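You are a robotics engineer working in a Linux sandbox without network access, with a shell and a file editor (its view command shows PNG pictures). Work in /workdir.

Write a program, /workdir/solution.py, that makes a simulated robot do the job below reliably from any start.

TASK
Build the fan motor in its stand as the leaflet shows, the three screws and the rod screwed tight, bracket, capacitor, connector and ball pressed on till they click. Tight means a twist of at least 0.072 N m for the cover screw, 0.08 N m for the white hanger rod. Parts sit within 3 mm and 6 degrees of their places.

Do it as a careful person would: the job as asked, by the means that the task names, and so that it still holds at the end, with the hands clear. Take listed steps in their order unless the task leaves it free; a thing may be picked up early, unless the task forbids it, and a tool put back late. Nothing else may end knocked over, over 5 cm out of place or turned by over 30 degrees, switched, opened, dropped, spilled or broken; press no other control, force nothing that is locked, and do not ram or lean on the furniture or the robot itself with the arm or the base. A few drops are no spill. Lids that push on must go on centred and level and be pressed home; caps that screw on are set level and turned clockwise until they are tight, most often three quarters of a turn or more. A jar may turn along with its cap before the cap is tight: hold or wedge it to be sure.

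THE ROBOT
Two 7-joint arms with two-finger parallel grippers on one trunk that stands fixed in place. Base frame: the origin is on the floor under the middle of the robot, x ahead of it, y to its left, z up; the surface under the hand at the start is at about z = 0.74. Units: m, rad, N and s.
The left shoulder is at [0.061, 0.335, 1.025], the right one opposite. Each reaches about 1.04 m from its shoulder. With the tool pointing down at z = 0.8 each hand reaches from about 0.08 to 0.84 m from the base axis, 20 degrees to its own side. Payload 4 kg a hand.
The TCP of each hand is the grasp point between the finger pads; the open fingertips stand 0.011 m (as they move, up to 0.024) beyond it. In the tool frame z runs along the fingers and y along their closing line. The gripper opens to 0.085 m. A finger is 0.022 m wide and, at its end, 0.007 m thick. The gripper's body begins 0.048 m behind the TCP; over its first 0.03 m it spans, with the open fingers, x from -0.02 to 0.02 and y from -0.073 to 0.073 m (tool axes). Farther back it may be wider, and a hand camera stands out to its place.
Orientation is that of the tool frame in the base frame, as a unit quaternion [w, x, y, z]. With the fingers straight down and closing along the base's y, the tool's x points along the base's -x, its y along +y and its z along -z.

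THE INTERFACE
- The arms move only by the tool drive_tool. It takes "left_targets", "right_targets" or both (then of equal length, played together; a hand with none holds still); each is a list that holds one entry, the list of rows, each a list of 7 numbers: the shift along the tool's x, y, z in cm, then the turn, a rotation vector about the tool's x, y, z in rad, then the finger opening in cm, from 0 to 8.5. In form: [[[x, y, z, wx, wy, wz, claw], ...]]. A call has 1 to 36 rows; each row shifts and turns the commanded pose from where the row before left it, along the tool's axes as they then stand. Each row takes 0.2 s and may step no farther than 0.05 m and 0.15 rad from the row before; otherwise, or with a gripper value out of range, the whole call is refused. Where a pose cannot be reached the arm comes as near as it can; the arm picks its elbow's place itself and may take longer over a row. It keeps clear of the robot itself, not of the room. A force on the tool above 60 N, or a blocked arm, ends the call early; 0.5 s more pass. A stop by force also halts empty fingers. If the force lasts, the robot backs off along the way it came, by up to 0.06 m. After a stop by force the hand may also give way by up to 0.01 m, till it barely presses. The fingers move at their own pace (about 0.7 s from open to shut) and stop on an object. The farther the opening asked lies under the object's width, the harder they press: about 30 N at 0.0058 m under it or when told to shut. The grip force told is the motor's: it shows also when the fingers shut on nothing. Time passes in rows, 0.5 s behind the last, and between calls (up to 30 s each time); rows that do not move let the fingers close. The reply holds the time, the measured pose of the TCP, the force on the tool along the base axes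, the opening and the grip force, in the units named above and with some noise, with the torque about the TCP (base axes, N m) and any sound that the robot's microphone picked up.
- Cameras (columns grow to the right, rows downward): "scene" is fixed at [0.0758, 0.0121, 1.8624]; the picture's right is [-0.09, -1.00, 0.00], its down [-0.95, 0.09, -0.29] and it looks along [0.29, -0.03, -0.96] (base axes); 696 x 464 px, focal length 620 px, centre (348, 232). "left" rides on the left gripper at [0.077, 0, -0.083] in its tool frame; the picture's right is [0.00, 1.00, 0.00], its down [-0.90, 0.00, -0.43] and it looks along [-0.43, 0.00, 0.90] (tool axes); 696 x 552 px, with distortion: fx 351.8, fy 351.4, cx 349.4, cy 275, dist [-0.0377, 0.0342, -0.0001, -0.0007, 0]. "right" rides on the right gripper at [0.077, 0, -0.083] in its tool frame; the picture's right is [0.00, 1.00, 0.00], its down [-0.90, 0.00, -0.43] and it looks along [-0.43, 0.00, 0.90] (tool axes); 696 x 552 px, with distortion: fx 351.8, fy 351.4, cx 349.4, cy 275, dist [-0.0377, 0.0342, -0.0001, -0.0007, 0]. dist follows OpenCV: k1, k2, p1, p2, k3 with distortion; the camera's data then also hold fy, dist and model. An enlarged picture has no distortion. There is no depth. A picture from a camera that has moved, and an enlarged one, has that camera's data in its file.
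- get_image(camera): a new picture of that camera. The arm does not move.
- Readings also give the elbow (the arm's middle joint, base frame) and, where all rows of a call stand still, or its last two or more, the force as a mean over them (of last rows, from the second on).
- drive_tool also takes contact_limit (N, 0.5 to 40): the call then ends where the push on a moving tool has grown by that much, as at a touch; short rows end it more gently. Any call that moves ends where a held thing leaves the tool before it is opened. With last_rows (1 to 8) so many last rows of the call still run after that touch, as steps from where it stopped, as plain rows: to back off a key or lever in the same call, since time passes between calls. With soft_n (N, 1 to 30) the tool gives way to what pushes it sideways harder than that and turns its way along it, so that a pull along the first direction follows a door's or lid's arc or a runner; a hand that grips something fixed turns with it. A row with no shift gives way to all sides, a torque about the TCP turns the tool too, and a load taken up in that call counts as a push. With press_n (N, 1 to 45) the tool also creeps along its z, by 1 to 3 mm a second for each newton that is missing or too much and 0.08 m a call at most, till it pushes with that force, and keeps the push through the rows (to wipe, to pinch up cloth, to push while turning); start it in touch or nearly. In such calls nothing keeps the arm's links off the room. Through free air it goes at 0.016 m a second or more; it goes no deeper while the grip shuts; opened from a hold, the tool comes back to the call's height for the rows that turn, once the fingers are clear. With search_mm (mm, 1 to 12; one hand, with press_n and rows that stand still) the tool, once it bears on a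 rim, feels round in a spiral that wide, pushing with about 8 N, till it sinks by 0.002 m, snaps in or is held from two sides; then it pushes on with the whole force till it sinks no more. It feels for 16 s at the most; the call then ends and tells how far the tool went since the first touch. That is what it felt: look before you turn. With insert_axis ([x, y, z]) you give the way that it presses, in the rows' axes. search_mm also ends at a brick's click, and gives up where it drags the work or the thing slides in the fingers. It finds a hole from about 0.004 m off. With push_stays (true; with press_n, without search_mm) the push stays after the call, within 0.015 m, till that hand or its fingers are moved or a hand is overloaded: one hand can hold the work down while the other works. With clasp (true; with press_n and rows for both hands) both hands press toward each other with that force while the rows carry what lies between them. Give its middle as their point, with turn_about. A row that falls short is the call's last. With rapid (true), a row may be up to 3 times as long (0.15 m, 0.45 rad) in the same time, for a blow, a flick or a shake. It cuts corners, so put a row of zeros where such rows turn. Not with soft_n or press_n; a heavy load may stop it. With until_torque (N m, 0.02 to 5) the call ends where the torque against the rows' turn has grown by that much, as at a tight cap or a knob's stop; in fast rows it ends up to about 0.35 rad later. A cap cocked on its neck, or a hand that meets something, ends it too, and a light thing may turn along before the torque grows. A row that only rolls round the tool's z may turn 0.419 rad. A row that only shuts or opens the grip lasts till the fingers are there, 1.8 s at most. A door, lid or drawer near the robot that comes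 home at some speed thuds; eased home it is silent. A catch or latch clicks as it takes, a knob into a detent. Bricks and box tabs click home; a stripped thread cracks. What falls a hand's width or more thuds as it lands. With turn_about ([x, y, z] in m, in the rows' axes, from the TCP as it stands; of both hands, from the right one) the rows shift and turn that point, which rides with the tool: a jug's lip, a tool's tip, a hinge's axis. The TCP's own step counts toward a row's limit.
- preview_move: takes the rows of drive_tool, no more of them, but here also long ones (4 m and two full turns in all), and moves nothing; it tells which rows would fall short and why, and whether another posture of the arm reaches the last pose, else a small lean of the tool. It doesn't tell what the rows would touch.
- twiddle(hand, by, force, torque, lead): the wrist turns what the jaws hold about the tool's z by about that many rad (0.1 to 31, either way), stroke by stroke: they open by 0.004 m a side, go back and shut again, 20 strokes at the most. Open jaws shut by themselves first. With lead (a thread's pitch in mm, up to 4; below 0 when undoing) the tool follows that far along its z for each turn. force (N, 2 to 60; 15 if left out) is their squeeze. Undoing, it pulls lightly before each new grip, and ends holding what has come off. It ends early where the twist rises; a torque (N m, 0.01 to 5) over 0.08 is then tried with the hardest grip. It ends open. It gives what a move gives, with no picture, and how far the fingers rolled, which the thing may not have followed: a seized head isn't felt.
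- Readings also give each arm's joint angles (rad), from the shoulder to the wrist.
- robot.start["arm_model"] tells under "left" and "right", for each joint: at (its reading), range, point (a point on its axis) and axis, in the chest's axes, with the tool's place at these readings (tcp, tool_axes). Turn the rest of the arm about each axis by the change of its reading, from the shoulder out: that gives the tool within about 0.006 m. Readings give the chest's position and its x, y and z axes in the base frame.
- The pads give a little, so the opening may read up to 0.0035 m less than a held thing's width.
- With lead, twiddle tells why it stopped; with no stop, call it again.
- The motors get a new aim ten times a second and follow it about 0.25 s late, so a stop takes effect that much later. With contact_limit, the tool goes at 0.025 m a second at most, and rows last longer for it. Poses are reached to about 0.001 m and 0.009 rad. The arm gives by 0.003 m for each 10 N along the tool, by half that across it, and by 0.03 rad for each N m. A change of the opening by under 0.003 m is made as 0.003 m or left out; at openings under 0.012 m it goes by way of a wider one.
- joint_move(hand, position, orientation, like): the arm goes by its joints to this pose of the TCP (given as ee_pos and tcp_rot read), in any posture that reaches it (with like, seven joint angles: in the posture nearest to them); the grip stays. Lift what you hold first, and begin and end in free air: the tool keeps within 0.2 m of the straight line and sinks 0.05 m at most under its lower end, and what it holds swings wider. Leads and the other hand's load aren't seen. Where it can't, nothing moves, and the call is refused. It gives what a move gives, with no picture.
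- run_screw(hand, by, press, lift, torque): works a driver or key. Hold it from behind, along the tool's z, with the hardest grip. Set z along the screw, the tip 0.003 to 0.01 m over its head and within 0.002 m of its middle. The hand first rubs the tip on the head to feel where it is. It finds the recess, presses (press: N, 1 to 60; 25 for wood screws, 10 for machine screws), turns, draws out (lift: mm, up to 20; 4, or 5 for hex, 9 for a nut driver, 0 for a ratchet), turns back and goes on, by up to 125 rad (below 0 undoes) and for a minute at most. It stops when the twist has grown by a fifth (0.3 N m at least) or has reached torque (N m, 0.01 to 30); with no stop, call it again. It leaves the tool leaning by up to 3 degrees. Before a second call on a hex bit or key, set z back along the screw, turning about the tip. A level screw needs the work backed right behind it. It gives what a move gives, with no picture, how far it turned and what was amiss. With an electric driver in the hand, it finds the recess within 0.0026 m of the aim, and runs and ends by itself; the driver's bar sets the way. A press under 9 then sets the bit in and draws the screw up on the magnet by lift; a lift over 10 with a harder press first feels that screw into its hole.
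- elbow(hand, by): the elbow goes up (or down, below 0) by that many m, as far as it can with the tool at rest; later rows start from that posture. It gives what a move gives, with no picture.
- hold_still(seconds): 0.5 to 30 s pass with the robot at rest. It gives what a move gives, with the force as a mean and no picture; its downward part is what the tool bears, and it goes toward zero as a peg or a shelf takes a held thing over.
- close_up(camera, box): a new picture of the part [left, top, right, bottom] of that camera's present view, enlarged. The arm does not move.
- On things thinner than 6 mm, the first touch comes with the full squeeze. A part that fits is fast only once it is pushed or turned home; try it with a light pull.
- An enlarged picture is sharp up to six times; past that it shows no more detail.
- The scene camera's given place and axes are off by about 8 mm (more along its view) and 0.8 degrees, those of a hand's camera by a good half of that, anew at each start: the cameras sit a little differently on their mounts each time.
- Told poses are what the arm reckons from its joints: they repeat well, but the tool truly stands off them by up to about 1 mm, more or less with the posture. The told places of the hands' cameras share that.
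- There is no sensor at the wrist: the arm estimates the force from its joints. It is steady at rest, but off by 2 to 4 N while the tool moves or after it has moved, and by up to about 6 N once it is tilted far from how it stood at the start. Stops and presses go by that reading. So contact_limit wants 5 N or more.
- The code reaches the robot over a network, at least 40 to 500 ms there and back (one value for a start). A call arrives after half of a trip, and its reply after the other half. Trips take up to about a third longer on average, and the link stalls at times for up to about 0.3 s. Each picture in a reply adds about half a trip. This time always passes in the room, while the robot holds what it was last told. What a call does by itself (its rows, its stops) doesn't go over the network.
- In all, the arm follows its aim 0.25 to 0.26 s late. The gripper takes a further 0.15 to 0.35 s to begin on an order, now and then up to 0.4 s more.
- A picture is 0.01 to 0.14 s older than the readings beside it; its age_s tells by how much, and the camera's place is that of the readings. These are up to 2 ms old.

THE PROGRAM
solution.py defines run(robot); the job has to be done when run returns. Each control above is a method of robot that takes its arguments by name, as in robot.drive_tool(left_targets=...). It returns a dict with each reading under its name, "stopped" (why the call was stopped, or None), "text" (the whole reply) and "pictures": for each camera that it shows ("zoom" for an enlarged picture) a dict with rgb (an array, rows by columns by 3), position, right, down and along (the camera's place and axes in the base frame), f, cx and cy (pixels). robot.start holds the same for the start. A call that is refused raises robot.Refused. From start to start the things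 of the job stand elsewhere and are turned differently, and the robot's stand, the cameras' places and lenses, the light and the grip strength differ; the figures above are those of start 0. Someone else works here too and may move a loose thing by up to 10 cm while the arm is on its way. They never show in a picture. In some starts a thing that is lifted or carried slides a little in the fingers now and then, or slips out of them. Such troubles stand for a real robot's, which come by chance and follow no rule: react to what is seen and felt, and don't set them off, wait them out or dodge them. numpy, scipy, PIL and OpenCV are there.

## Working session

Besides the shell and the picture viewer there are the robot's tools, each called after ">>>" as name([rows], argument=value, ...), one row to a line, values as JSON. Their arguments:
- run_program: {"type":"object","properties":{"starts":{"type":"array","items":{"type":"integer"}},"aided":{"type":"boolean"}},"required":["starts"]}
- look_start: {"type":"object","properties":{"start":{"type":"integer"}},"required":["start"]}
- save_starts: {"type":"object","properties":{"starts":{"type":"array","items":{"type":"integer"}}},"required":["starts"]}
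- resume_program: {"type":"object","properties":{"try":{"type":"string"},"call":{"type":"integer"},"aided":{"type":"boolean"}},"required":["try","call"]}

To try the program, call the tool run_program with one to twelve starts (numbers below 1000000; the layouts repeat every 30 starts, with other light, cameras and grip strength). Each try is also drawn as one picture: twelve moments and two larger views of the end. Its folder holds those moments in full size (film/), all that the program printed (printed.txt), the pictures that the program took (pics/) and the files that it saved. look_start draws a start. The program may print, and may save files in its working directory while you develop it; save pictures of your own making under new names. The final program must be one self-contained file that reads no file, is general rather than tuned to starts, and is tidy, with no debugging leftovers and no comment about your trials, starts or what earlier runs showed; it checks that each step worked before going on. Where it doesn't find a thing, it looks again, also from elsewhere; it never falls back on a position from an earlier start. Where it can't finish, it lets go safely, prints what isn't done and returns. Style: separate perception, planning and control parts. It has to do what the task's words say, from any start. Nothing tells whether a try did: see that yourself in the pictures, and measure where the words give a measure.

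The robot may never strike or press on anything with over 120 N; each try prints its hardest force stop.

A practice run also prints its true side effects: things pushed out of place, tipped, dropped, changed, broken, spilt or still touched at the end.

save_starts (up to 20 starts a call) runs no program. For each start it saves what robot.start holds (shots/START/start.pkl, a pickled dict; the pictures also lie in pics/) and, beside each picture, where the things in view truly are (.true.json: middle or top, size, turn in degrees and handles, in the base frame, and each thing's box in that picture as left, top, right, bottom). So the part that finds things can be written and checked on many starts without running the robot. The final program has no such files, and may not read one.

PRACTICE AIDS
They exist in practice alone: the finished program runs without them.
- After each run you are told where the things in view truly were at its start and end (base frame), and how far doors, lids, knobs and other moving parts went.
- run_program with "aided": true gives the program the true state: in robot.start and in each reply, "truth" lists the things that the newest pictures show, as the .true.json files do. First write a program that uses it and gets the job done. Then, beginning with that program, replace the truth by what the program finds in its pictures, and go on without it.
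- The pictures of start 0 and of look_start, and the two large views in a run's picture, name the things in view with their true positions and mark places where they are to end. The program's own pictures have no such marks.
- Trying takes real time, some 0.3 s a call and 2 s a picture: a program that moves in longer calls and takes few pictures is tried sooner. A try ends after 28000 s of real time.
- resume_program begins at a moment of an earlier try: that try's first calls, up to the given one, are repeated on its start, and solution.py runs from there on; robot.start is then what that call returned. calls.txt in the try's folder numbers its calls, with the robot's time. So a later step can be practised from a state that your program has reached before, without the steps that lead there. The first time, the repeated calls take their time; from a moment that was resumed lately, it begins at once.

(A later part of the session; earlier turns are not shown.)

```bash
cd /workdir && cat src/d_perception.py
```

```text
# ======================================================================================
# Perception
# ======================================================================================

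# Spans of log(red / green), log(blue / green) and log brightness against the picture's median.
COLOURS = {
    'light': ((-0.4, 0.4), (-0.4, 0.4), (0.05, 9)),
    'pale': ((-0.13, 0.08), (-0.14, 0.2), (-0.15, 9)),
    'grey': ((-0.13, 0.14), (-0.25, 0.2), (-0.7, 9)),
    'black': ((-0.13, 0.09), (-0.1, 0.22), (-9, -0.25)),
    'blue': ((-9, -0.1), (0.3, 9), (-9, 9)),
    'brass': ((0.0, 0.38), (-9, -0.48), (-9, 9)),
    'lime': ((-0.13, 0.1), (-0.6, 0.15), (-0.5, 9)),
    'copper': ((0.33, 9), (-9, 0), (-9, 9)),
    'brown': ((0.12, 0.45), (-0.4, 0), (-9, -0.26)),
    'green': ((-0.4, -0.13), (-0.2, 0.1), (-0.7, 0.7)),
}
COLOUR_BLUR = 0.03, 0.05, 0.1
LEAST_QUALITY, FAIR_QUALITY, GOOD_QUALITY = 0.3, 0.5, 0.65

# How far a thing may be expected to be off, along and about x, y and z.
LOOSE = (5 * MM, 5 * MM, 5 * MM, 0.3, 0.3, 0.3)
LEVEL = (5 * MM, 5 * MM, 0.05 * MM, 0.001, 0.001, 0.3)
BUILT_IN = (MM, MM, 0.01 * MM, 0.0005, 0.0005, 0.02)
HELD = (MM, MM, 0.01 * MM, 0.0005, 0.0005, 0.0005)
SPOTTED = (3 * MM, 3 * MM, 3 * MM, 0.05, 0.05, 0.05)


class View:
    """An enlarged picture with the place of its camera."""

    def __init__(self, picture, camera_error=Pose(), white=np.ones(3), hands=()):
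        axes = np.array([picture['right'], picture['down'], picture['along']]).T
        self.told = Pose(picture['position'], orthonormal(axes))
        self.camera = self.told @ camera_error
        self.focal, self.centre = picture['f'], np.array([picture['cx'], picture['cy']]) - 0.5
        self.rgb = cv2.GaussianBlur(picture['rgb'].astype(np.float32), (0, 0), 0.9)
        self.size = np.array(self.rgb.shape[1::-1])
        self.white, self.hands = white, hands
        self.explain([])

    def project(self, points):
        seen = self.camera.inv() @ points
        return seen[..., :2] / np.maximum(seen[..., 2:], 0.01) * self.focal + self.centre

    def inside(self, pixels):
        u, v = pixels[..., 0], pixels[..., 1]
        return (u > 2) & (v > 2) & (u < self.size[0] - 3) & (v < self.size[1] - 3)

    def pixel_size(self, point):
        return (self.camera.inv() @ point)[2] / self.focal

    def ground(self, pixels, height):
        rays = np.c_[(pixels - self.centre) / self.focal, np.ones(len(pixels))] @ self.camera.R.T
        return self.camera.p + rays * (height - self.camera.p[2]) / np.minimum(rays[:, 2:], -0.3)

    def colour(self, name):
        """How much each pixel is of that colour, from 0 to 1. Steel is what is greyer than its surroundings."""
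        if name not in self.maps:
            red, green, blue = cv2.split(np.log((self.rgb + 8) / np.float32(self.white)))
            if name == 'steel':
                chroma = np.hypot(red - green, blue - green)
                around = cv2.medianBlur(np.uint8(np.minimum(chroma, 1) * 255), 71) / np.float32(255)
                share = np.clip(0.5 + (0.65 * around - chroma) / 0.06, 0, 1)
            else:
                values = red - green, blue - green, green - np.median(green[::4, ::4])
                share = np.prod([np.clip(0.5 + np.minimum(value - low, high - value) / (2 * blur), 0, 1)
                                 for value, (low, high), blur in zip(values, COLOURS[name], COLOUR_BLUR)], 0)
            self.maps[name] = share * self.unexplained
        return self.maps[name]

    def explain(self, things):
        """Takes note of things in the view: they hide edges, and their colours are not those of other things."""
        self.blinds = [thing for thing in [*things, *self.hands] if self.inside(self.project(thing.skin)).any()]
        self.maps, self.unexplained = {}, np.ones(self.rgb.shape[:2], np.uint8)
        for thing in self.blinds:
            if thing.shape is not STRIP and thing not in self.hands:
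                pixels, radius = self.project(thing.skin), int(3.5 * MM / self.pixel_size(thing.middle))
                for pixel in pixels[self.inside(pixels)].astype(int).tolist():
                    cv2.circle(self.unexplained, pixel, radius, 0, -1)

    def grain(self, blur):
        """The direction of the edges near each pixel, as the cosine and sine of twice its angle."""
        blur = round(max(blur, 0.8), 1)
        if blur not in self.maps:
            light = np.log(self.rgb + 30)
            dx, dy = cv2.Sobel(light, -1, 1, 0, scale=1 / 8), cv2.Sobel(light, -1, 0, 1, scale=1 / 8)
            xx, yy, xy = (cv2.GaussianBlur(product.sum(2), (0, 0), blur) for product in (dx * dx, dy * dy, dx * dy))
            self.maps[blur] = np.dstack([xx - yy, 2 * xy]) / (xx + yy + 0.025 ** 2)[..., None]
        return self.maps[blur]

    def project_shifted(self, points, shifts):
        seen = np.float32(self.camera.inv() @ points) + np.float32(shifts @ self.camera.R)[:, None]
        return seen[..., :2] * (np.float32(self.focal) / np.maximum(seen[..., 2:], 0.01)) + np.float32(self.centre)

    def paint_score(self, shape, pose, shifts=np.zeros((1, 3))):
        """How well the colours agree with a thing at each of the shifts, from 0 to 1."""
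        scores = []
        for name, shows, points in shape.coat(pose):
            pixels = self.project_shifted(pose @ points, shifts)
            share = sample(self.colour(name), pixels)
            scores.append(((share if shows else 1 - share) * self.inside(pixels)).mean(1))
        return np.prod(scores, axis=0) ** (2 / max(len(scores), 2))

    def edge_score(self, shape, pose, shifts=np.zeros((1, 3)), slack=0.0):
        """The share of a thing's edges that the picture bears out, at each of the shifts."""
        points, directions = self.outline(shape, pose)
        if len(points) < 8:
            return np.zeros(len(shifts))
        du, dv = unit(self.project(points + directions * 0.1 * MM) - self.project(points)).T
        pixels = self.project_shifted(points, shifts)
        grain = sample(self.grain(slack / self.pixel_size(pose.p)), pixels)
        agreement = grain[..., 0] * (dv * dv - du * du) - grain[..., 1] * 2 * du * dv
        return (np.maximum(agreement, 0) ** 2 * self.inside(pixels)).mean(1)

    def outline(self, shape, pose):
        """Points and directions of the edges that this view can show of a thing."""
        edges = shape.outline(pose.inv() @ self.camera.p)
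        points, directions = pose @ edges[:, :3], edges[:, 3:] @ pose.R.T
        clear = np.ones(len(points), bool)
        for blind in self.blinds:
            clear &= ~blind.hides(points, self.camera.p)
        return points[clear], directions[clear]

    def edge_offsets(self, points, directions, reach):
        """How far from each point, across its edge, the picture shows an edge."""
        across = unit(np.cross(directions, points - self.camera.p))
        pixel = self.pixel_size(points.mean(0))
        reach = max(reach / pixel, 2)
        steps = np.arange(-int(reach) - 2, int(reach) + 3)
        pixels = self.project(points[:, None] + across[:, None] * steps[:, None] * pixel)
        profile = sample(self.rgb, pixels)
        slope = length(profile[:, 2:] - profile[:, :-2]) / (profile.mean((1, 2))[:, None] + 30)
        before, here, after = slope[:, :-2], slope[:, 1:-1], slope[:, 2:]
        merit = ((here >= before) & (here > after)) * here * np.exp(-(steps[2:-2] / reach) ** 2)
        best = np.arange(len(points)), merit.argmax(1)
        fine = 0.5 * (before[best] - after[best]) / np.minimum(before[best] - 2 * here[best] + after[best], -1e-6)
        weight = np.clip(merit[best] / 0.1 - 0.3, 0, 1) * self.inside(pixels).all(1)
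        return (steps[2:-2][best[1]] + np.clip(fine, -1, 1)) * pixel, across, weight


def sample(image, pixels):
    flat = np.float32(pixels).reshape(-1, 2)
    rows = np.resize(flat, (len(flat) // 1024 + 1, 1024, 2))
    values = cv2.remap(image, rows, None, cv2.INTER_LINEAR, borderMode=cv2.BORDER_REPLICATE)
    return values.reshape(-1, *image.shape[2:])[:len(flat)].reshape(pixels.shape[:-1] + image.shape[2:])


def fit(shape, pose, views, reach=2 * MM, leeway=LOOSE, axes=np.eye(3)):
    """Moves a thing till its edges lie on those in the views. The leeway says how far it may be
    expected to shift along and to turn about the axes."""
    start, stiffness = pose, (0.3 * MM / np.array(leeway)) ** 2
    for reach in np.geomspace(reach, 0.3 * MM, 7):
        middle = pose @ shape.middle
        rows, offsets, weights = [np.zeros((0, 6))], [[]], [[]]
        for view in views:
            points, directions = view.outline(shape, pose)
            if len(points):
                offset, across, weight = view.edge_offsets(points, directions, reach)
                rows.append(np.c_[across @ axes, np.cross(points - middle, across) @ axes])
                offsets.append(offset)
                weights.append(weight)
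        rows, offsets, weights = np.vstack(rows), np.concatenate(offsets), np.concatenate(weights)
        back = np.r_[(start @ shape.middle - middle) @ axes, turn_vector(start.R @ pose.R.T) @ axes]
        step = np.zeros(6)
        for _ in range(4):
            trust = weights / (1 + ((offsets - rows @ step) / (reach / 3)) ** 2)
            step = np.linalg.solve(rows.T @ (rows * trust[:, None]) + np.diag(stiffness),
                                   rows.T @ (trust * offsets) + stiffness * back)
        pose = pose.turned(turn(axes @ step[3:]), middle).shifted(axes @ step[:3])
    return pose


def evidence(shape, pose, views):
    return np.mean([view.edge_score(shape, pose)[0] for view in views])


def quality(shape, pose, views):
    """How well the views bear a thing out by its edges and its paints, from 0 to 1."""
    def merit(view):
        shown = len(view.outline(shape, pose)[0]) / max(len(shape.outline(pose.inv() @ view.camera.p)), 1)
        edges, paints = np.r_[view.edge_score(shape, pose), view.paint_score(shape, pose)] ** shape.cues
        return shown ** 0.5 * edges * (0.1 + 0.9 * paints)

    return np.mean([merit(view) for view in views])


def grid(low, high, step):
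    x, y = np.meshgrid(*(np.arange(low[k], high[k] + step / 2, step) for k in (0, 1)), indexing='ij')
    return np.c_[x.ravel(), y.ravel(), np.zeros(x.size)]


def sightings(view, shape, floor, most, near=None, lies=None):
    """The likeliest places of a shape that rests at the floor's height: first by colour, then by edges."""
    corners = view.ground(view.size * np.array([[0, 0], [0, 1], [1, 0], [1, 1]]), floor)
    coarse, fine = np.clip(shape.size / 5, 2 * MM, 6 * MM), max(0.7 * MM, shape.size / 50)
    low, high = (corners.min(0), corners.max(0)) if near is None else (near[0] - near[1], near[0] + near[1])
    places = grid(low, high, coarse) + Z * floor
    pixels, across = view.project(places), int(2.5 * shape.size / view.pixel_size(places.mean(0)))
    nearby = cv2.blur(view.colour(shape.paints[0][0]), (across, across))
    places = places[view.inside(pixels) & (sample(nearby, pixels) > 0.015)]
    nudges = grid(-coarse * np.ones(2), coarse * np.ones(2), fine)
    found = []
    for lie in (lies or shape.lies) if len(places) else ():
        period = 2 * np.pi if lie.tilt > 0.1 else 2 * np.pi / shape.turns if shape.turns else 0
        count = int(period * shape.size / (2 * coarse)) + 1
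        yaws = np.arange(count) * period / count
        scores = np.array([view.paint_score(shape, upright((0, 0, 0), yaw) @ lie, places) for yaw in yaws])
        for _ in range(most):
            best = scores.max(0).argmax()
            place, fitness = places[best], scores[:, best].copy()
            if fitness.max() < 0.25:
                break
            scores[:, length(places - place) < max(0.8 * shape.size, 3 * coarse)] = 0
            steps = int(coarse / fine) + 1 if period else 1
            trials = []
            for yaw in yaws[fitness >= 0.7 * fitness.max()]:
                for offset in ((np.arange(steps) + 0.5) / steps - 0.5) * period / count:
                    pose = upright(place, yaw + offset) @ lie
                    score = view.edge_score(shape, pose, nudges, fine / 2) + 0.3 * view.paint_score(shape, pose, nudges)
                    trials.append((score.max(), pose.shifted(nudges[score.argmax()])))
            found.append(max(trials, key=lambda trial: trial[0])[1])
    return found


def fitted(shape, start, views, reach, leeway=LOOSE, axes=np.eye(3)):
    pose = fit(shape, start, views, reach, leeway, axes)
    return Thing(shape, pose, quality(shape, pose, views))


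def settle(shape, pose, views, bench):
    """Fits a loose thing: level on a board or on the bare bench, or leaning if that explains the views better."""
    pivot, footing = pose @ shape.paints[0][2].mean(0), Thing(shape, pose).footing
    sight = (pivot - views[0].camera.p) / (pivot - views[0].camera.p)[2]
    flatten = swing(footing.axis, Z)
    level, footing = pose.turned(flatten, pivot), footing.turned(flatten, pivot)
    around = (pose @ shape.middle) * [1, 1, 0] + ring_points(shape.size + 3 * MM, bench, 2 * MM)
    bare = float(sample(views[0].colour('green'), views[0].project(around)).mean())
    floors = [bench + BOARD_HEIGHT] * (bare < 0.9) + [bench] * (bare > 0.2)
    best = finest(fitted(shape, level.shifted(sight * (floor - footing.p[2])), views, 2 * MM, LEVEL) for floor in floors)
    if shape.leans and 0.03 < best.quality < (0.8 if bare > 0.1 else 0.45):
        bearings = np.linspace(0, 2 * np.pi, max(8, int(shape.size / (3 * MM))), endpoint=False)
        starts = [pose] + [level.turned(turn(heading(bearing) * shape.leans), pivot) for bearing in bearings]
        tilted = finest(fitted(shape, start, views, max(2 * MM, shape.size / 20)) for start in starts)
        if tilted.quality > best.quality + 0.07:
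            return tilted
    return best


def finest(things):
    return max(things, key=lambda thing: thing.quality, default=None)


def spot(shape, guess, views, reach, turns=()):
    """Finds a thing in mid-air or on other things. It is within reach of the guess, or of the guess after
    one of the turns."""
    shifts = np.array(list(itertools.product(np.linspace(-reach, reach, 13), repeat=3)))
    trials = []
    for vector in [0 * Z, *turns]:
        pose = guess.turned(turn(vector), guess @ shape.middle)
        scores = sum(view.edge_score(shape, pose, shifts, reach / 12) for view in views)
        pose = fit(shape, pose.shifted(shifts[scores.argmax()]), views, reach / 5, SPOTTED)
        trials.append(Thing(shape, pose, evidence(shape, pose, views) - 0.06 * bool(trials)))
    return finest(trials)


def swings(axis):
    """The turns that a thing may have made between the pads."""
    return [axis * angle * DEG for angle in (-24, -12, 12, 24)]


def perched(shape, guess, views):
    """Finds a part that rests on the motor or its stand, maybe askew."""
    return spot(shape, guess, views, 9 * MM, [heading(k * np.pi / 2) * min(0.25, 5 * MM / shape.size) for k in range(4)])


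def held_pose(thing, tool, views):
    """Where a thing is between the fingers. The first view, the hand's own, tells that best, but not whether the
    thing has slid along the fingers or swung between them. A view from the side does, if it is by more than a little."""
    shape, pose = thing.shape, thing.pose
    seen = spot(shape, pose, views, 3 * MM)
    if seen.quality < GOOD_QUALITY:
        seen = max(seen, spot(shape, pose, views, 7 * MM, swings(tool.R[:, 1])),
                   key=lambda trial: trial.quality + 0.04 * (trial is seen))
    if len(views) > 1 and seen.quality > LEAST_QUALITY:
        swung, slid = seen.pose.R @ pose.R.T, (seen.middle - thing.middle) @ tool.R
        if length(turn_vector(swung)) * shape.size > 0.8 * MM:
            pose = pose.turned(swung, thing.middle)
        pose = pose.shifted(tool.R @ (slid * [1, 1, abs(slid[2]) > 1.2 * MM]))
    return fit(shape, pose, views[:1], 1.2 * MM, HELD, tool.R)


def screw_head(screw, view):
    """Where a screw in the motor is, seen from above."""
    shifts = grid(-2.5 * MM * np.ones(2), 2.5 * MM * np.ones(2), 0.25 * MM)
    start = screw.shifted(shifts[view.edge_score(SCREW, screw, shifts, 0.15 * MM).argmax()])
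    return fit(SCREW, start, [view], 0.5 * MM, BUILT_IN)


def likeness(screw, before, after):
    """How alike two views from one place show the cross in a screw's head: near 1 if it has not turned."""
    top = screw.p + Z * 20 * MM
    disc = np.vstack([ring_points(radius * MM, 0, 0.15 * MM) for radius in np.arange(0.6, 2.5, 0.2)])
    shifts = grid(-0.8 * MM * np.ones(2), 0.8 * MM * np.ones(2), 0.08 * MM)
    old = sample(before.rgb, before.project(top + disc)).mean(-1)
    new = sample(after.rgb, after.project_shifted(top + disc, shifts)).mean(-1)
    return np.max(unit(new - new.mean(1, keepdims=True)) @ unit(old - old.mean()))


def looks_seated(thing, views):
    """Whether the views bear a part out where it is to be, and not better higher up or askew."""
    free = fit(thing.shape, thing.pose, views)
    astray = abs(free.p[2] - thing.pose.p[2]) > 1.8 * MM or free.tilt > 5 * DEG
    there, elsewhere = (evidence(thing.shape, pose, views) for pose in (thing.pose, free))
    return there > LEAST_QUALITY and not (astray and elsewhere > there + 0.12)


def recognise(views, shapes, bench, known):
    """The things of these shapes that the views show, beside the known ones. Large things come first, so
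    that no part of one is taken for a small thing."""
    found = []
    for shape in sorted(set(shapes), key=lambda shape: -shape.size):
        count, others, candidates, chosen = shapes.count(shape), [*known, *found], [], []
        for view in views:
            view.explain(others)
        for lie in shape.lies:
            if len(chosen) == count and chosen[-1].quality > GOOD_QUALITY:
                break
            candidates += [settle(shape, pose, [view], bench) for view in views
                           for pose in sightings(view, shape, bench + BOARD_HEIGHT, count + 2, lies=[lie])
                           if possible(Thing(shape, pose), others)]
            chosen = []
            for thing in sorted(candidates, key=lambda thing: -thing.quality):
                if len(chosen) < count and thing.quality > LEAST_QUALITY and possible(thing, others + chosen):
                    chosen.append(thing)
        found += chosen
    return found


def find_on_stand(views, shape, motor, known):
    """A thing that has fallen onto the stand or into the motor, in a list; or an empty list."""
    for view in views:
        view.explain([])
    floors = motor.p[2] + np.array([PLATE_HEIGHT - RIM_HEIGHT, -20 * MM, 0, 25 * MM, 55 * MM])
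    guesses = [pose for view in views for floor in floors for pose in sightings(view, shape, floor, 2, (motor.p, 0.1))]
    guesses = sorted(guesses, key=lambda pose: -evidence(shape, pose, views))[:8]
    things = [perched(shape, guess, views) for guess in guesses]
    best = finest(thing for thing in things if possible(thing, [other for other in known if other.shape is shape]))
    return [best] if best and best.quality > FAIR_QUALITY else []


def possible(thing, others):
    """Whether a thing can be where it seems to be. A screw only stands in its strip."""
    if thing.shape is SCREW and thing.pose.tilt < 0.5:
        if not any(other.shape is STRIP and other.distance(thing.pose.p) < 5 * MM for other in others):
            return False
    return not any(clash(thing, other) for other in others)


def clash(a, b):
    """Whether two things would take up the same room."""
    if a.shape is b.shape:
        return length(a.middle - b.middle) < 0.8 * a.shape.size
    if {a.shape, b.shape} == {SCREW, STRIP} or length(a.middle - b.middle) > a.shape.size + b.shape.size:
        return False
    small, large = sorted((a, b), key=lambda thing: thing.shape.size)
    above = small.middle + Z * np.arange(0, 0.06, 3 * MM)[:, None]
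    return large.distance(above).min() < 0 or (large.distance(small.skin) < -MM).mean() > 0.15


def right_way_up(thing, view):
    """The capacitor's larger line of print is the one nearer to its top."""
    if thing.shape is not CAPACITOR or not thing.fallen:
        return thing
    face = spots(np.arange(-13, 13, 0.25), [8], np.linspace(3, 23, 100))
    ink = sample(view.rgb[..., 1], view.project(thing.pose @ face)).reshape(-1, 100).std(0)
    rows = np.flatnonzero(ink > 0.5 * ink.max())
    if np.diff(rows, append=0).argmax() < len(rows) / 2:
        return thing
    return Thing(CAPACITOR, thing.pose.turned(turn(thing.pose.R[:, 1] * np.pi), thing.middle), thing.quality)


class Ground:
    """The top of the bench and of the boards near a thing: what does not show green is taken for a board."""

    def __init__(self, view, point, bench):
        self.bench, self.low = bench, point[:2] - 50 * MM
        cells = grid(self.low, self.low + 100 * MM, MM) + Z * (bench + BOARD_HEIGHT)
        bare = sample(view.colour('green'), view.project(cells)).reshape(101, 101) > 0.5
        self.gap = np.pad(ndimage.distance_transform_edt(ndimage.median_filter(bare, 3)), 1) * MM

    def distance(self, points):
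        gap = self.gap[tuple(np.clip(np.round((points[:, :2] - self.low) / MM).astype(int) + 1, 0, 102).T)]
        above = points[:, 2] - self.bench - BOARD_HEIGHT
        return np.minimum(np.where(gap > 0, np.hypot(gap, np.maximum(above, 0)), above), above + BOARD_HEIGHT)


class Level:
    """Level ground."""

    def __init__(self, height):
        self.height = height

    def distance(self, points):
        return points[:, 2] - self.height


def find_stand(view, bench, near=None):
    """The lower cover, as a camera sees it that may sit some millimetres off its told place."""
    starts = [pose for guess in sightings(view, LOWER_COVER, bench, 2, near) for depth in range(-28, 29, 7)
              for pose in sightings(view, LOWER_COVER, bench + depth * MM, 1, (guess.p, 18 * MM))]
    stand = finest(fitted(LOWER_COVER, start, [view], 3 * MM, LOOSE[:3] + LEVEL[3:]) for start in starts)
    stand = stand and fitted(LOWER_COVER, stand.pose, [view], 1.2 * MM)
    if stand is None or stand.quality < GOOD_QUALITY or stand.pose.tilt > 3.5 * DEG:
        return None
    return stand.pose @ upright((0, 0, 0), wrap(stand.pose.yaw, EAR_ANGLES[1]) - stand.pose.yaw)


def calibrate(sights, rim=None):
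    """How a camera sits off its told place, from its views and where the lower cover seems to be in them; where
    that cover is; and how far the views disagree. The height of the rim, if known, settles what they leave open."""
    views, stands = zip(*sights)
    marks = np.array([heading(angle) * EAR_RADIUS for angle in EAR_ANGLES])
    seen = [(view.camera.inv() @ stand) @ marks for view, stand in zip(views, stands)]

    def unpack(x):
        return Pose(x[:3], turn(x[3:6])), upright([x[6], x[7], rim or x[8]], x[9])

    def misses(x):
        error, cover = unpack(x)
        return np.concatenate([((view.told @ error) @ points - cover @ marks).ravel()
                               for view, points in zip(views, seen)] + [x[:3] * 0.02, x[3:6] * 0.04])

    result = least_squares(misses, np.r_[np.zeros(6), stands[0].p, stands[0].yaw], x_scale=MM)
    return *unpack(result.x), np.abs(result.fun[:-6]).max()


def white_of(view, stand):
    """The colour that white has in a camera's pictures, from the lower cover's rim."""
    rim = np.median(sample(view.rgb, view.project(stand @ band(0, 65.5))), 0)
    return rim / rim[1]
```

```bash
cd /workdir && sed -n 1,290p src/e_planning.py
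```

```text
# ======================================================================================
# Planning
# ======================================================================================

class Failure(Exception):
    """A step did not work out."""


WRIST_TO_TCP, ARM_REACH, ARM_FOLDED = 0.3095, 0.712, 0.27


class Linkage:
    """Kinematics of one arm."""

    def __init__(self, model, chest, side):
        self.chest, self.side, self.limits = chest, side, np.array(model['range'])
        self.at, self.points, self.axes = np.array(model['at']), np.array(model['point']), unit(np.array(model['axis']))
        self.shoulder = chest @ np.r_[self.points[0, :2], self.points[1, 2]]
        self.tool = Pose(model['tcp'], orthonormal(np.array(model['tool_axes']).T))
        self.wall = -np.inf                     # the y of the wall
        self.neighbour = np.zeros((0, 3))       # points along the other arm, where it waits

    def forward(self, joints):
        p, R, points, axes = self.chest.p, self.chest.R, [], []
        for point, axis, angle in zip(self.points, self.axes, joints - self.at):
            points.append(p + R @ point)
            axes.append(R @ axis)
            R = R @ turn(axis * angle)
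            p = points[-1] - R @ point
        return Pose(p, R) @ self.tool, np.array(points), np.array(axes)

    def towards(self, goal, joints, free=np.ones(7)):
        """The least motion of the free joints that brings the tool towards the goal, and how far that is."""
        pose, points, axes = self.forward(joints)
        error = np.r_[goal.p - pose.p, turn_vector(goal.R @ pose.R.T)]
        jacobian = np.vstack([np.cross(axes, pose.p - points).T, axes.T]) * free
        step = np.linalg.solve(jacobian.T @ jacobian + 1e-4 * np.eye(7), jacobian.T @ error)
        return step * 0.5 / max(np.abs(step).max(), 0.5), length(error)

    def bones(self, joints):
        """Points along the arm, from the shoulder to the TCP."""
        pose, points, _ = self.forward(joints)
        return along(np.array([*points[1::2], pose.p]), 0.05)

    def wrist(self, tool):
        """The way from the shoulder to the wrist."""
        return tool.p - tool.axis * WRIST_TO_TCP - self.shoulder

    def azimuth(self, point):
        return bearing_of(point - self.shoulder)

    def roll(self, tool):
        """How far the hand's camera is turned from the side away from the shoulder."""
        return wrap(lean_and_bearing(tool)[1] - bearing_of(self.wrist(tool)))

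    def spans(self, tool):
        wrist = self.wrist(tool)
        return ARM_FOLDED < length(wrist) < ARM_REACH and min(tool.p[1], self.shoulder[1] + wrist[1]) > self.wall + 0.11

    def posture(self, goal):
        """Joint angles that reach the goal with the elbow up and clear of the other arm, or None."""
        if not self.spans(goal):
            return None
        joints = np.array([-self.side * bearing_of(self.wrist(goal)), 0.5, 0, 1.6, 0, 1.1, -self.side * self.roll(goal)])
        for _ in range(20):
            step, miss = self.towards(goal, joints, np.arange(7) != 2)
            if miss < 3 * MM:
                apart = np.all(length(self.bones(joints)[:, None] - self.neighbour) > 0.15)
                return joints if apart and np.all(np.abs(joints) < self.limits[:, 1] - 0.1) else None
            joints += step
        return None

    def elbow_astray(self, joints, leeway=0):
        """Whether the elbow has swung far from its highest place, or towards a wall that is near."""
        shoulder, elbow, wrist = self.forward(joints)[1][1::2]
        left = unit(np.cross(Z, wrist - shoulder))
        swivel = np.arctan2((elbow - shoulder) @ left, (elbow - shoulder) @ np.cross(unit(wrist - shoulder), left))
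        return abs(swivel) > 0.45 + 0.35 * leeway or (swivel < -0.06 and elbow[1] < self.wall + 0.12 - 0.02 * leeway)

    def leg(self, joints, poses):
        """How many of the poses the arm can go through before its elbow has to be raised."""
        for count, pose in enumerate(poses[:24], 1):
            for _ in range(2):
                joints = joints + self.towards(pose, joints)[0]
            if count > 1 and self.elbow_astray(joints, 1):
                break
        return count

    def reaches(self, *goals):
        return all(map(self.spans, goals)) and all(self.posture(goal) is not None for goal in goals)

    def drawn_in(self, tool):
        """The pose, brought towards the shoulder as far as the arm needs."""
        wrist = self.wrist(tool)
        excess = np.hypot(*wrist[:2]) - np.sqrt(max((ARM_REACH - 5 * MM) ** 2 - wrist[2] ** 2, 0))
        return tool.shifted(-heading(bearing_of(wrist)) * max(excess, 0))

    def line(self, start, goal, step, turn_step=0.14):
        """Poses on the straight way to the goal, rolling the way that the wrist has room for."""
        (lean, bearing), (new_lean, new_bearing) = lean_and_bearing(start), lean_and_bearing(goal)
        roll = wrap(new_bearing - bearing)
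        if abs(roll) > 0.3:
            roll = bearing_of(self.wrist(goal)) + self.roll(goal) - bearing_of(self.wrist(start)) - self.roll(start)
        shift, tip = goal.p - start.p, new_lean - lean
        count = int(max(length(shift) / step, (abs(roll) + length(tip)) / turn_step)) + 1
        weights = np.ones(count) if count < 3 else np.r_[0.4, np.ones(count), 0.4]
        return [Pose(start.p + t * shift, turn(lean + t * tip) @ pointing_down(Z, bearing + t * roll).R)
                for t in np.cumsum(weights) / weights.sum()]


class Scene:
    """What is known to be where."""

    def __init__(self):
        self.motor = None       # the lower cover's pose
        self.loose, self.fixtures, self.built = [], [], {}

    @property
    def bench(self):
        return self.motor.p[2] - RIM_HEIGHT if self.motor else BENCH_TOP

    @property
    def things(self):
        return [*self.loose, *self.fixtures, *self.built.values()]

    def over_stand(self, point):
        return np.abs(point - self.motor.p)[:2].max() < 0.095

    def near(self, point, radius, but=None):
        return [thing for thing in self.things
                if thing is not but and length(thing.middle - point) < radius + thing.shape.size]

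    def free_spots(self, shape, near, but=None):
        """Places on the boards with room round them, the best first."""
        spots_ = [self.motor.p * [1, 1, 0] + [x, y * side, self.bench + BOARD_HEIGHT] for side in (-1, 1)
                  for x in np.arange(-0.11, 0.11, 0.015) for y in np.arange(0.17, 0.42, 0.015)]
        others = [thing for thing in self.things if thing is not but]
        gaps = np.min([thing.distance(np.array(spots_) + Z * 7 * MM) for thing in others], axis=0) - shape.size
        merit = np.minimum(gaps, 0.045) - 0.08 * length(spots_ - near)
        return [spots_[k] for k in np.argsort(-merit) if gaps[k] > 0.01]


def room(points, things, enough=0.03):
    """The least distance of the points from the things, as far as it is less than enough."""
    for thing in things:
        offsets = points - thing.middle
        near = points[np.einsum('ij,ij->i', offsets, offsets) < (thing.shape.size + max(enough, 0)) ** 2]
        if len(near):
            enough = min(enough, thing.distance(near).min())
    return enough


def crowding(gap, wanted):
    """The cost of having less room than wanted."""
    return 3 * max(0, 1 - gap / wanted) ** 2


def cheapest(options, judge):
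    """The best of (cost, option) pairs. The judge gives a further cost and a result, or None for no good."""
    least, best = np.inf, None
    for cost, option in sorted(options, key=lambda pair: pair[0]):
        if cost >= least - 0.1:
            break
        verdict = judge(option)
        if verdict and cost + verdict[0] < least:
            least, best = cost + verdict[0], verdict[1]
    return least, best


def route(arm, start, goal, outline, things, floor):
    """Waypoints up, across and down for a hand whose outline, with what it holds, is given in its tool frame."""
    def clear(a, b, margin):
        way = arm.line(a, b, 15 * MM, 0.15)
        points = np.vstack([pose @ outline for pose in way])
        return ((a is start or all(map(arm.spans, way)))
                and points[:, 2].min() > floor + margin and room(points, things, margin) >= margin)

    ends = min(min(room(pose @ outline, things), (pose @ outline)[:, 2].min() - floor) for pose in (start, goal))
    slight = min(ends - MM, 2 * MM)
    near = length((goal.p - start.p)[:2]) < 15 * MM and np.trace(goal.R.T @ start.R) > 2.97
    for margin in (20 * MM, 8 * MM):
        for height in max(start.p[2], goal.p[2]) + np.array([0, 0.02, 0.04, 0.07, 0.1, 0.14, 0.19, 0.25, 0.32]):
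            up, over = (arm.drawn_in(pose.shifted(Z * (height - pose.p[2]))) for pose in (start, goal))
            if clear(up, over, slight if near else margin) and clear(start, up, slight) and clear(over, goal, slight):
                return [pose for pose, last in ((up, start), (over, goal)) if length(pose.p - last.p) > MM] + [goal]
    raise Failure(f'there is no free way to {goal.p.round(3)}')


def viewpoint(arm, wish, outline, things, point, distance, slant, drawback):
    """A tool pose from which the hand's camera sees the point from that distance and slant; if it can be,
    with the camera on the side of the wished bearing, and at a place that has little drawback."""
    azimuth = arm.azimuth(point)

    def judge(option):
        bearing, lean, farther = option
        eye = point + (distance + farther) * (heading(bearing) * np.sin(slant) + Z * np.cos(slant))
        tool = pointing_down(Z, bearing)
        tool = leaning(tool.shifted(eye - tool @ CAMERA_ON_TOOL.p), bearing, max(slant - 32 * DEG, 0), eye)
        tool = leaning(tool, azimuth + np.pi, lean, eye)
        seen = (tool @ CAMERA_ON_TOOL).inv() @ point
        if not arm.spans(tool) or not -0.45 < seen[1] / seen[2] < 0.33 or abs(seen[0] / seen[2]) > 0.5:
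            return None
        way_down = np.vstack([tool @ outline + Z * lift for lift in (0, 0.06, 0.12)])
        if room(way_down, things) < 15 * MM or not arm.reaches(tool):
            return None
        return drawback(eye) + 3 * abs(seen[0] / seen[2]), tool

    bearings = [wish] + [azimuth + k * 20 * DEG for k in range(-8, 9)]
    options = [(1.5 * abs(wrap(bearing - wish)) + 2 * lean + 12 * farther, (bearing, lean, farther))
               for bearing in bearings for lean in np.arange(0, 41, 8) * DEG for farther in (0, 0.03, 0.07, 0.12)]
    tool = cheapest(options, judge)[1]
    if tool is None:
        raise Failure(f'{point.round(3)} cannot be looked at')
    return tool


def plan_look(arm, outline, things, point, distance, slant, bearing):
    """A viewpoint from which nothing hides the point."""
    others = [thing for thing in things if thing.distance(point[None])[0] > 12 * MM]
    return viewpoint(arm, bearing, outline, things, point, distance, slant,
                     lambda eye: 2 * any(thing.hides(point[None], eye)[0] for thing in others))


def plan_side_look(arm, outline, things, part, holder):
    """A viewpoint that shows much of a part in the holder's fingers, and across the sight of the holder's camera."""
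    own_sight = unit(holder.pose @ CAMERA_ON_TOOL.p - part.middle)

    def drawback(eye):
        edges = part.pose @ part.shape.outline(part.pose.inv() @ eye)[:, :3]
        return 4 * holder.hides(edges, eye).mean() + 2 * max(unit(eye - part.middle) @ own_sight, 0) ** 2

    return viewpoint(arm, arm.side * 110 * DEG, outline, things, part.middle, 0.23 + part.shape.size, 58 * DEG, drawback)


# A way to take a thing that rests in one of its lies. Figures are in mm, in the frame of its footing: the
# width between the pads, the heights that the fingertips may have, the point between them and its shifts
# along the pads. The bearings of the camera's side and the greatest lean are in degrees.
Hold = namedtuple('Hold', 'width tips centre shifts bearings leans cost', defaults=[(0, 0), (0,), range(0, 360, 15), 30, 0])
Grasp = namedtuple('Grasp', 'hand tool width opening')

ACROSS_X, ACROSS_Y = (90, 270), (0, 180)

# Holds with which an upright part can be put into the motor.
WORKING_HOLDS = {
    BEARING: [Hold(35, (2.5, 4.5, 7))],
    RING: [Hold(11, (1.5,), 56.5 * heading((k + 90) * DEG)[:2], bearings=(k, k + 180), leans=0) for k in range(0, 360, 20)],
    STATOR: [Hold(14.8, (62, 72), leans=50)],
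    SPACER: [Hold(21.5, (1.8, 3.5, 5.5), leans=40)],
    UPPER_COVER: [Hold(45, (25.5, 28))],
    SCREW: [Hold(8.8, (12.5,), leans=0)],
    COLLAR: [Hold(21.5, (5, 8, 11), shifts=(0, -6, 6))],
    BRACKET: [Hold(21.6, (4.5, 7), bearings=[k + j for k in ACROSS_X for j in (0, -15, 15, -30, 30)])],
    CAPACITOR: [Hold(34, (10, 14), bearings=ACROSS_X, shifts=(0, -5, 5))],
    CONNECTOR: [Hold(28, (8.5, 11), bearings=ACROSS_X, shifts=(0, -5, 5))],
    ROD: [Hold(21.8, (72,))],
    BELL: [Hold(32, (58, 61))],
    BALL: [Hold(46.8, (8, 12))],
}

# Holds for a part that has fallen over. A screw is taken by its foot, to be passed to the other hand. The other
# parts are taken near their tops with the fingers aslant, to be stood upright.
FALLEN_HOLDS = {
    SCREW: [Hold(5, (0.7,), (-13, 0), bearings=ACROSS_Y, leans=0)],
    SPACER: [Hold(21.5, (8, 9.5), (5.7, 0), bearings=ACROSS_Y, leans=55)],
    COLLAR: [Hold(21.5, (8, 9.5), (x, 0), bearings=ACROSS_Y, leans=55) for x in (4, 7)],
    CAPACITOR: [Hold(34, (8, 10), (0, -6), bearings=ACROSS_X, leans=55)],
    CONNECTOR: [Hold(28, (8, 10), (0, -4.5), bearings=ACROSS_X, leans=55)],
    ROD: [Hold(21.8, (8, 10), (10, 0), bearings=ACROSS_Y, leans=55)],
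}

# Holds that only serve to lay a part down where there is more room; upright and fallen.
SHIFTING_HOLDS = {
    (RING, False): [hold._replace(tips=(8.5,)) for hold in WORKING_HOLDS[RING]],
    (SCREW, True): [Hold(8.8, (0.7, 2.5), (x, 0), bearings=ACROSS_Y, leans=10) for x in (0, 8, 15)]
    + [Hold(20 * abs(np.sin(k * DEG)) + 5.6 * abs(np.cos(k * DEG)), (0.7,), (0, 0), (0, -4, 4, -8, 8, -12, 12), (k, k + 180), 0, 1.5)
       for k in range(15, 180, 15)],
    (BRACKET, False): [Hold(39.4, (1.5,), (0, y), bearings=ACROSS_X) for y in (0, -25, 25)],
    (CAPACITOR, False): [Hold(16, (12, 18), bearings=ACROSS_Y, shifts=(0, -10, 10))],
    (CAPACITOR, True): [Hold(34, (3, 8, 11), bearings=ACROSS_X, shifts=(0, -10, 10, -16, 16)),
                        Hold(26, (3, 8, 11), bearings=ACROSS_Y, shifts=(0, -10, 10, -18, 18))],
    (CONNECTOR, False): [Hold(16, (8, 12), bearings=ACROSS_Y, shifts=(0, -10, 10))],
    (CONNECTOR, True): [Hold(18, (3, 8, 11), bearings=ACROSS_Y, shifts=(0, -10, 10))],
}


def tool_poses(holds, footing):
    """All tool poses that the holds allow, with their costs and widths."""
    for hold in holds:
```

```bash
cd /workdir && sed -n 291,545p src/e_planning.py
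```

```text
        width, leans = hold.width * MM, range(-hold.leans, hold.leans + 1, 10)
        for (rank, tips), shift, bearing, lean in itertools.product(enumerate(hold.tips), hold.shifts, hold.bearings, leans):
            contact = np.r_[hold.centre, tips + 4] * MM + heading(bearing * DEG) * shift * MM
            tool = pointing_down(contact + Z * (finger_length(width) - 4 * MM), bearing * DEG)
            tool = footing @ leaning(tool, bearing * DEG, lean * DEG, contact)
            cost = hold.cost + 0.3 * rank + 0.08 * abs(shift) + 0.05 * abs(lean)
            yield cost + 1.2 * angle_between(tool.axis, -Z), tool, width


def plan_grasp(hands, thing, holds, scene, ground, sequel, whim):
    """The best grasp of a thing. The sequel gives the cost of going on from a grasp, or None; the whim
    gives a cost by chance, so that a grasp that has failed is not tried over and over."""
    others = scene.near(thing.middle, 0.2, but=thing)
    hands = [hand for hand in hands if hand.oversees(thing.middle)]

    def judge(grasp):
        hand, tool, width, opening = grasp
        if not hand.arm.spans(tool):
            return None
        wide, shut = gripper(tool, opening).skin, gripper(tool, width + 2 * MM).skin
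        sunk = wide + tool.axis * (finger_length(width) - finger_length(opening))
        if ground.distance(sunk).min() < 0.4 * MM or room(shut, [thing], MM) < -0.4 * MM:
            return None
        gap = room(np.vstack([wide, shut]), others, 6 * MM)
        if gap > 0.8 * MM:
            gap = room(np.vstack([wide + Z * lift * MM for lift in (0, 5, 12, 24, 45)]), [thing, *others], gap)
        if gap < 0.8 * MM or not hand.arm.reaches(tool, above(tool, thing)):
            return None
        further = sequel(grasp)
        return None if further is None else (further + crowding(gap, 5 * MM), grasp)

    options = [(cost + 0.25 * abs(hand.arm.roll(tool)) + 0.4 * narrow + hand.reluctance(thing.middle) + whim(hand, tool),
                Grasp(hand, tool, width, width + play * MM))
               for cost, tool, width in tool_poses(holds, thing.footing) for hand in hands
               for narrow, play in enumerate((14, 8, 4.5))]
    return cheapest(options, judge)[1]


def overhangs(screw, ground):
    """Whether a fallen screw's foot may hang over an edge, where the pads would miss it."""
    return ground.distance(screw.footing @ [-X * 17 * MM])[0] > 5 * MM


def cost_of_righting(grasp, thing):
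    """The cost of standing a fallen thing upright with a grasp, or None if the gripper would meet the ground."""
    tool = thing.pose.inv() @ grasp.tool
    gap, lean = gripper(tool, grasp.width + 8 * MM).skin[:, 2].min(), angle_between(tool.axis, -Z)
    if gap < 1.5 * MM or lean > 58 * DEG:
        return None
    return crowding(gap, 4 * MM) + 3 * lean


def above(tool, thing):
    """The pose from which the fingers go down over a thing, and to which they lift it."""
    return tool.shifted(Z * max(thing.skin[:, 2].max() + 0.035 - tool.p[2], 0.03))


def plan_setting(arm, carried, opening, seat, things, rise, slack, turns, now=None):
    """The best tool pose for putting a part on its seat, given its pose in the tool. The part comes down from
    that rise, and the fingers may be stopped as far above as the slack. The hand's camera is best on the side
    away from the other hand."""
    def judge(tool):
        if not arm.spans(tool):
            return None
        outline = gripper(tool, opening).skin
        gap = room(np.vstack([outline + Z * lift for lift in np.linspace(slack, rise, 4)]), things, 3 * MM)
        highest = tool.shifted(Z * max(rise, 0.045))
        if gap < -0.3 * MM or not arm.reaches(tool, highest):
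            return None
        return crowding(gap + MM, 4 * MM) + 0.5 * crowding(ARM_REACH - length(arm.wrist(highest)), 0.03), tool

    yaws = np.arange(turns or 18) * 2 * np.pi / (turns or 18)
    tools = [seat @ upright((0, 0, 0), yaw) @ carried.inv() for yaw in yaws]
    if now:
        tools = sorted(tools, key=lambda tool: -np.trace(tool.R.T @ now.R))[:1]
    return cheapest([(0.25 * abs(arm.roll(tool)) + 0.4 * (1 - arm.side * tool.R[1, 0]), tool) for tool in tools], judge)


def plan_laying(hand, resting, scene, useful):
    """The tool pose for laying a held part down so that it rests in that way; if it can be, where the part
    will be of use as it then lies."""
    shape, carried, width = hand.load
    options = []
    for rank, place in enumerate(scene.free_spots(shape, hand.pose.p)[:72:6]):
        for yaw in np.arange(8) * np.pi / 4:
            tool = upright(place, yaw) @ resting @ carried.inv()
            wrist_out = max(-tool.axis @ heading(hand.arm.azimuth(place)), 0)
            options.append((0.2 * rank + 0.25 * abs(hand.arm.roll(tool)) + wrist_out, tool))

    def judge(tool):
        outline = np.vstack([gripper(tool, width + 8 * MM).skin, tool @ carried @ shape.skin])
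        gap = room(np.vstack([outline, outline + Z * 0.03]), scene.things, 0.015)
        if gap < 4 * MM or not hand.arm.reaches(tool, tool.shifted(Z * 0.05)):
            return None
        return crowding(gap, 0.015) + 3 * (not useful(Thing(shape, tool @ carried))), tool

    tool = cheapest(options, judge)[1]
    if tool is None:
        raise Failure(f'there is no room to lay down the {shape.name}')
    return tool


def plan_meeting(giver, taker, scene, fits, whim):
    """Where one hand shows the top of a part to the other, each leaning to its own side; and the taker's
    pose in the part's frame. The taker closes across the giver's fingers."""
    shape, carried, width = giver.load
    hold, things = WORKING_HOLDS[shape][0], scene.things
    inward = carried.inv().axis * [1, 1, 0]
    taken_width = hold.width * MM
    origin = Z * (hold.tips[0] * MM + finger_length(taken_width))
    bearings = bearing_of(inward) + np.array([-1, 1]) * np.pi / 2

    def judge(option):
        spot, towards, lean, bearing = option
        top = heading(towards) * np.sin(lean) + Z * np.cos(lean)
        fingers = heading(towards) * np.cos(lean) - Z * np.sin(lean)
        R = np.c_[fingers, np.cross(top, fingers), top] @ turn(-Z * bearing_of(inward))
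        part, grip = Pose(spot - R @ shape.middle, R), pointing_down(origin, bearing)
        showing, taking = part @ carried.inv(), part @ grip
        if not (giver.arm.spans(showing) and taker.arm.spans(taking)):
            return None
        giving, outline = gripper(showing, width + 8 * MM), gripper(taking, taken_width + 10 * MM).skin
        gap = room(np.vstack([giving.skin, outline]), things, 0.04)
        if gap < 0.02 or room(outline, [giving], MM) < 0 or outline[:, 2].min() < scene.bench + 0.04:
            return None
        if not (giver.arm.reaches(showing) and taker.arm.reaches(taking, *backed_off(taking))) or not fits(grip):
            return None
        rolls = abs(giver.arm.roll(showing)) + abs(taker.arm.roll(taking))
        return crowding(gap, 0.04) + 0.25 * rolls + whim(giver, showing), (showing, grip)

    spots_ = [scene.motor.p + [x, y, z] for x in (-0.1, -0.03, 0.04) for y in (-0.3, -0.2, 0.2) for z in (0.04, 0.08, 0.13)]
    options = [(12 * (spot[2] - scene.bench) + 3 * abs(spot[1]) + abs(swerve) + 2 * abs(lean - 45) * DEG,
                (spot, taker.side * np.pi / 2 + swerve, lean * DEG, bearing))
               for spot in spots_ for swerve in (0, -0.4, 0.4) for lean in (45, 35, 55) for bearing in bearings]
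    return cheapest(options, judge)[1]


def backed_off(taking):
    """Two poses from which the taker looks at a part that is shown to it; it goes in from the second."""
    return taking @ Pose([-0.05, 0, -0.06]), taking @ Pose([0, 0, -0.035])


# How fingertips push on a part in the motor: their opening and the height of the part's top, in mm.
PUSHES = {BEARING: (18, 11), STATOR: (0, 104), SPACER: (17.5, 10), UPPER_COVER: (26, 36.6), SCREW: (0, 20),
          COLLAR: (17.5, 18), BRACKET: (25, 3), CAPACITOR: (0, 26), CONNECTOR: (0, 18), ROD: (0, 118), BALL: (20, 22)}


def plan_push(hands, step, scene):
    """The hand that sets its fingertips on a seated part, its pose there, its opening and the rise it starts from."""
    opening, top = np.array(PUSHES[step.shape]) * MM
    carried = pointing_down(Z * (top + finger_length(opening)), np.pi / 2).inv()
    rise = depth_of(step) + 6 * MM
    for hand in hands:
        tool = plan_setting(hand.arm, carried, opening, scene.built[step.name].pose, scene.things, rise, MM, 0)[1]
        if tool:
            return hand, tool, opening, rise
    raise Failure(f'the {step.name} is out of reach')


SCREW_PITCH, ROD_PITCH = 0.8 * MM, 1.5 * MM
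WRIST_ROLL = 2.8


def plan_screw_strokes(hands, screw, motor):
    """The hand that turns a screw, how far beside its TCP it holds the head, and the bearings between which
    it turns. In long strokes the head is held near the pads' edge, so that they stay clear of the cover's dome."""
    def judge(option):
        hand, offset, middle = option
        roll = hand.arm.roll(screw_tool(screw, offset, middle, 0))
        first, last = middle + min(np.pi / 2, WRIST_ROLL - roll), middle - min(np.pi / 2, WRIST_ROLL + roll)
        if not hand.arm.reaches(*(screw_tool(screw, offset, b, 0.025) for b in (first, middle, last))):
            return None
        return last - first + np.pi, (hand, offset, first, middle, last)

    outward = bearing_of(screw.p - motor.p)
    plan = cheapest([(0.5 * rank + length(screw.p - hand.arm.shoulder), (hand, offset, middle))
                     for rank, hand in enumerate(hands)
                     for offset, middle in ((-6.5 * MM, outward), (6.5 * MM, outward + np.pi))], judge)[1]
    if not plan:
        raise Failure('the screw is out of reach')
    return plan


def screw_tool(screw, offset, bearing, lift):
    """The tool pose with its fingertips that far above the underside of a seated screw's head."""
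    return pointing_down(screw.p - heading(bearing) * offset + Z * (15 * MM + finger_length(9 * MM) + lift), bearing)


def plan_rod_turning(hands, rod, bracket, things):
    """The hand that turns the rod with its pose, and the hand that holds the bracket's end with its pose."""
    def judge(option):
        turner, holder, tilt, flip = option
        turning = pointing_down(rod.p + Z * 0.108, turner.arm.azimuth(rod.p))
        contact, towards = np.array([0, holder.side * 28, 6]) * MM, holder.side * np.pi / 2
        holding = bracket @ leaning(pointing_down(contact + Z * 16 * MM, towards + flip), towards, tilt, contact)
        waiting = holding @ Pose(-Z * 0.05)
        gap = room(np.vstack([gripper(pose, 56 * MM).skin for pose in (holding, waiting)]), things, 5 * MM)
        if gap < 2 * MM or not turner.arm.reaches(turning.shifted(Z * 0.04)) or not holder.arm.reaches(holding, waiting):
            return None
        return crowding(gap, 5 * MM), (turner, turning, holder, holding)

    plan = cheapest([(4 * length(rod.p - turner.arm.shoulder) + flip / 2 + abs(tilt - 60) * DEG,
                      (turner, holder, tilt * DEG, flip))
                     for turner, holder in (hands, hands[::-1]) for tilt in (60, 50, 70) for flip in (0, np.pi)], judge)[1]
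    if not plan:
        raise Failure('the rod is out of reach')
    return plan


# A step of the leaflet. The part is set on its mate, at that offset (mm), and enters at the height of the mouth.
# It counts as in when it stops within the entry above its seat; from within the drop it slides in by itself.
Step = namedtuple('Step', 'name shape mate offset mouth entry drop finish')


def leaflet_steps():
    screws = [Step(f'screw {k + 1}', SCREW, 'upper cover', (*(EAR_RADIUS / MM * heading(angle))[:2], -4.7), 10.3, 7.5, 7.5,
                   'tighten screw') for k, angle in enumerate(EAR_ANGLES)]
    return [
        Step('lower bearing', BEARING, 'lower cover', (0, 0, -23.5), -16, 6, 6, None),
        Step('rotor ring', RING, 'lower cover', (0, 0, -7), 0, 8, 8, None),
        Step('stator', STATOR, 'lower bearing', (0, 0, 2.5), 23, 2.5, 2.5, None),
        Step('spacer', SPACER, 'stator', (0, 0, 33), 104, 2.5, 50, None),
        Step('upper bearing', BEARING, 'stator', (0, 0, 43), 104, 2.5, 40, None),
        Step('upper cover', UPPER_COVER, 'lower cover', (0, 0, 0), 72, 2.5, 5, None),
        *screws,
        Step('collar', COLLAR, 'stator', (0, 0, 54), 104, 2, 30, None),
        Step('bracket', BRACKET, 'stator', (0, 0, 72), 104, 4, 12, 'snap'),
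        Step('capacitor', CAPACITOR, 'bracket', (0, 26, 3), 9, 4, 4, 'snap'),
        Step('connector', CONNECTOR, 'bracket', (0, -26, 3), 9, 4, 4, 'snap'),
        Step('rod', ROD, 'stator', (0, 0, 87), 104, 12, 12, 'tighten rod'),
        Step('bell', BELL, 'rod', (0, 0, -23), 118, 18, 50, None),
        Step('ball', BALL, 'rod', (0, 0, 100), 118, 6, 6, 'snap'),
    ]


def seat_of(step, scene):
    """Where a part is to end: under the place where it enters its mate, and square with the motor."""
    mate = scene.built[step.mate]
    x, y, z = np.array(step.offset) * MM
    mouth = mate.pose @ np.array([x, y, step.mouth * MM])
    return upright([*mouth[:2], mate.pose.p[2] + z], mate.pose.yaw if mate.shape.turns else scene.motor.yaw)


def depth_of(step):
    """How far a part goes in."""
    return (step.mouth - step.offset[2]) * MM


def rise_of(step):
    """How far above its seat a part waits, and is looked at, before it goes in."""
    return depth_of(step) + 14 * MM
```

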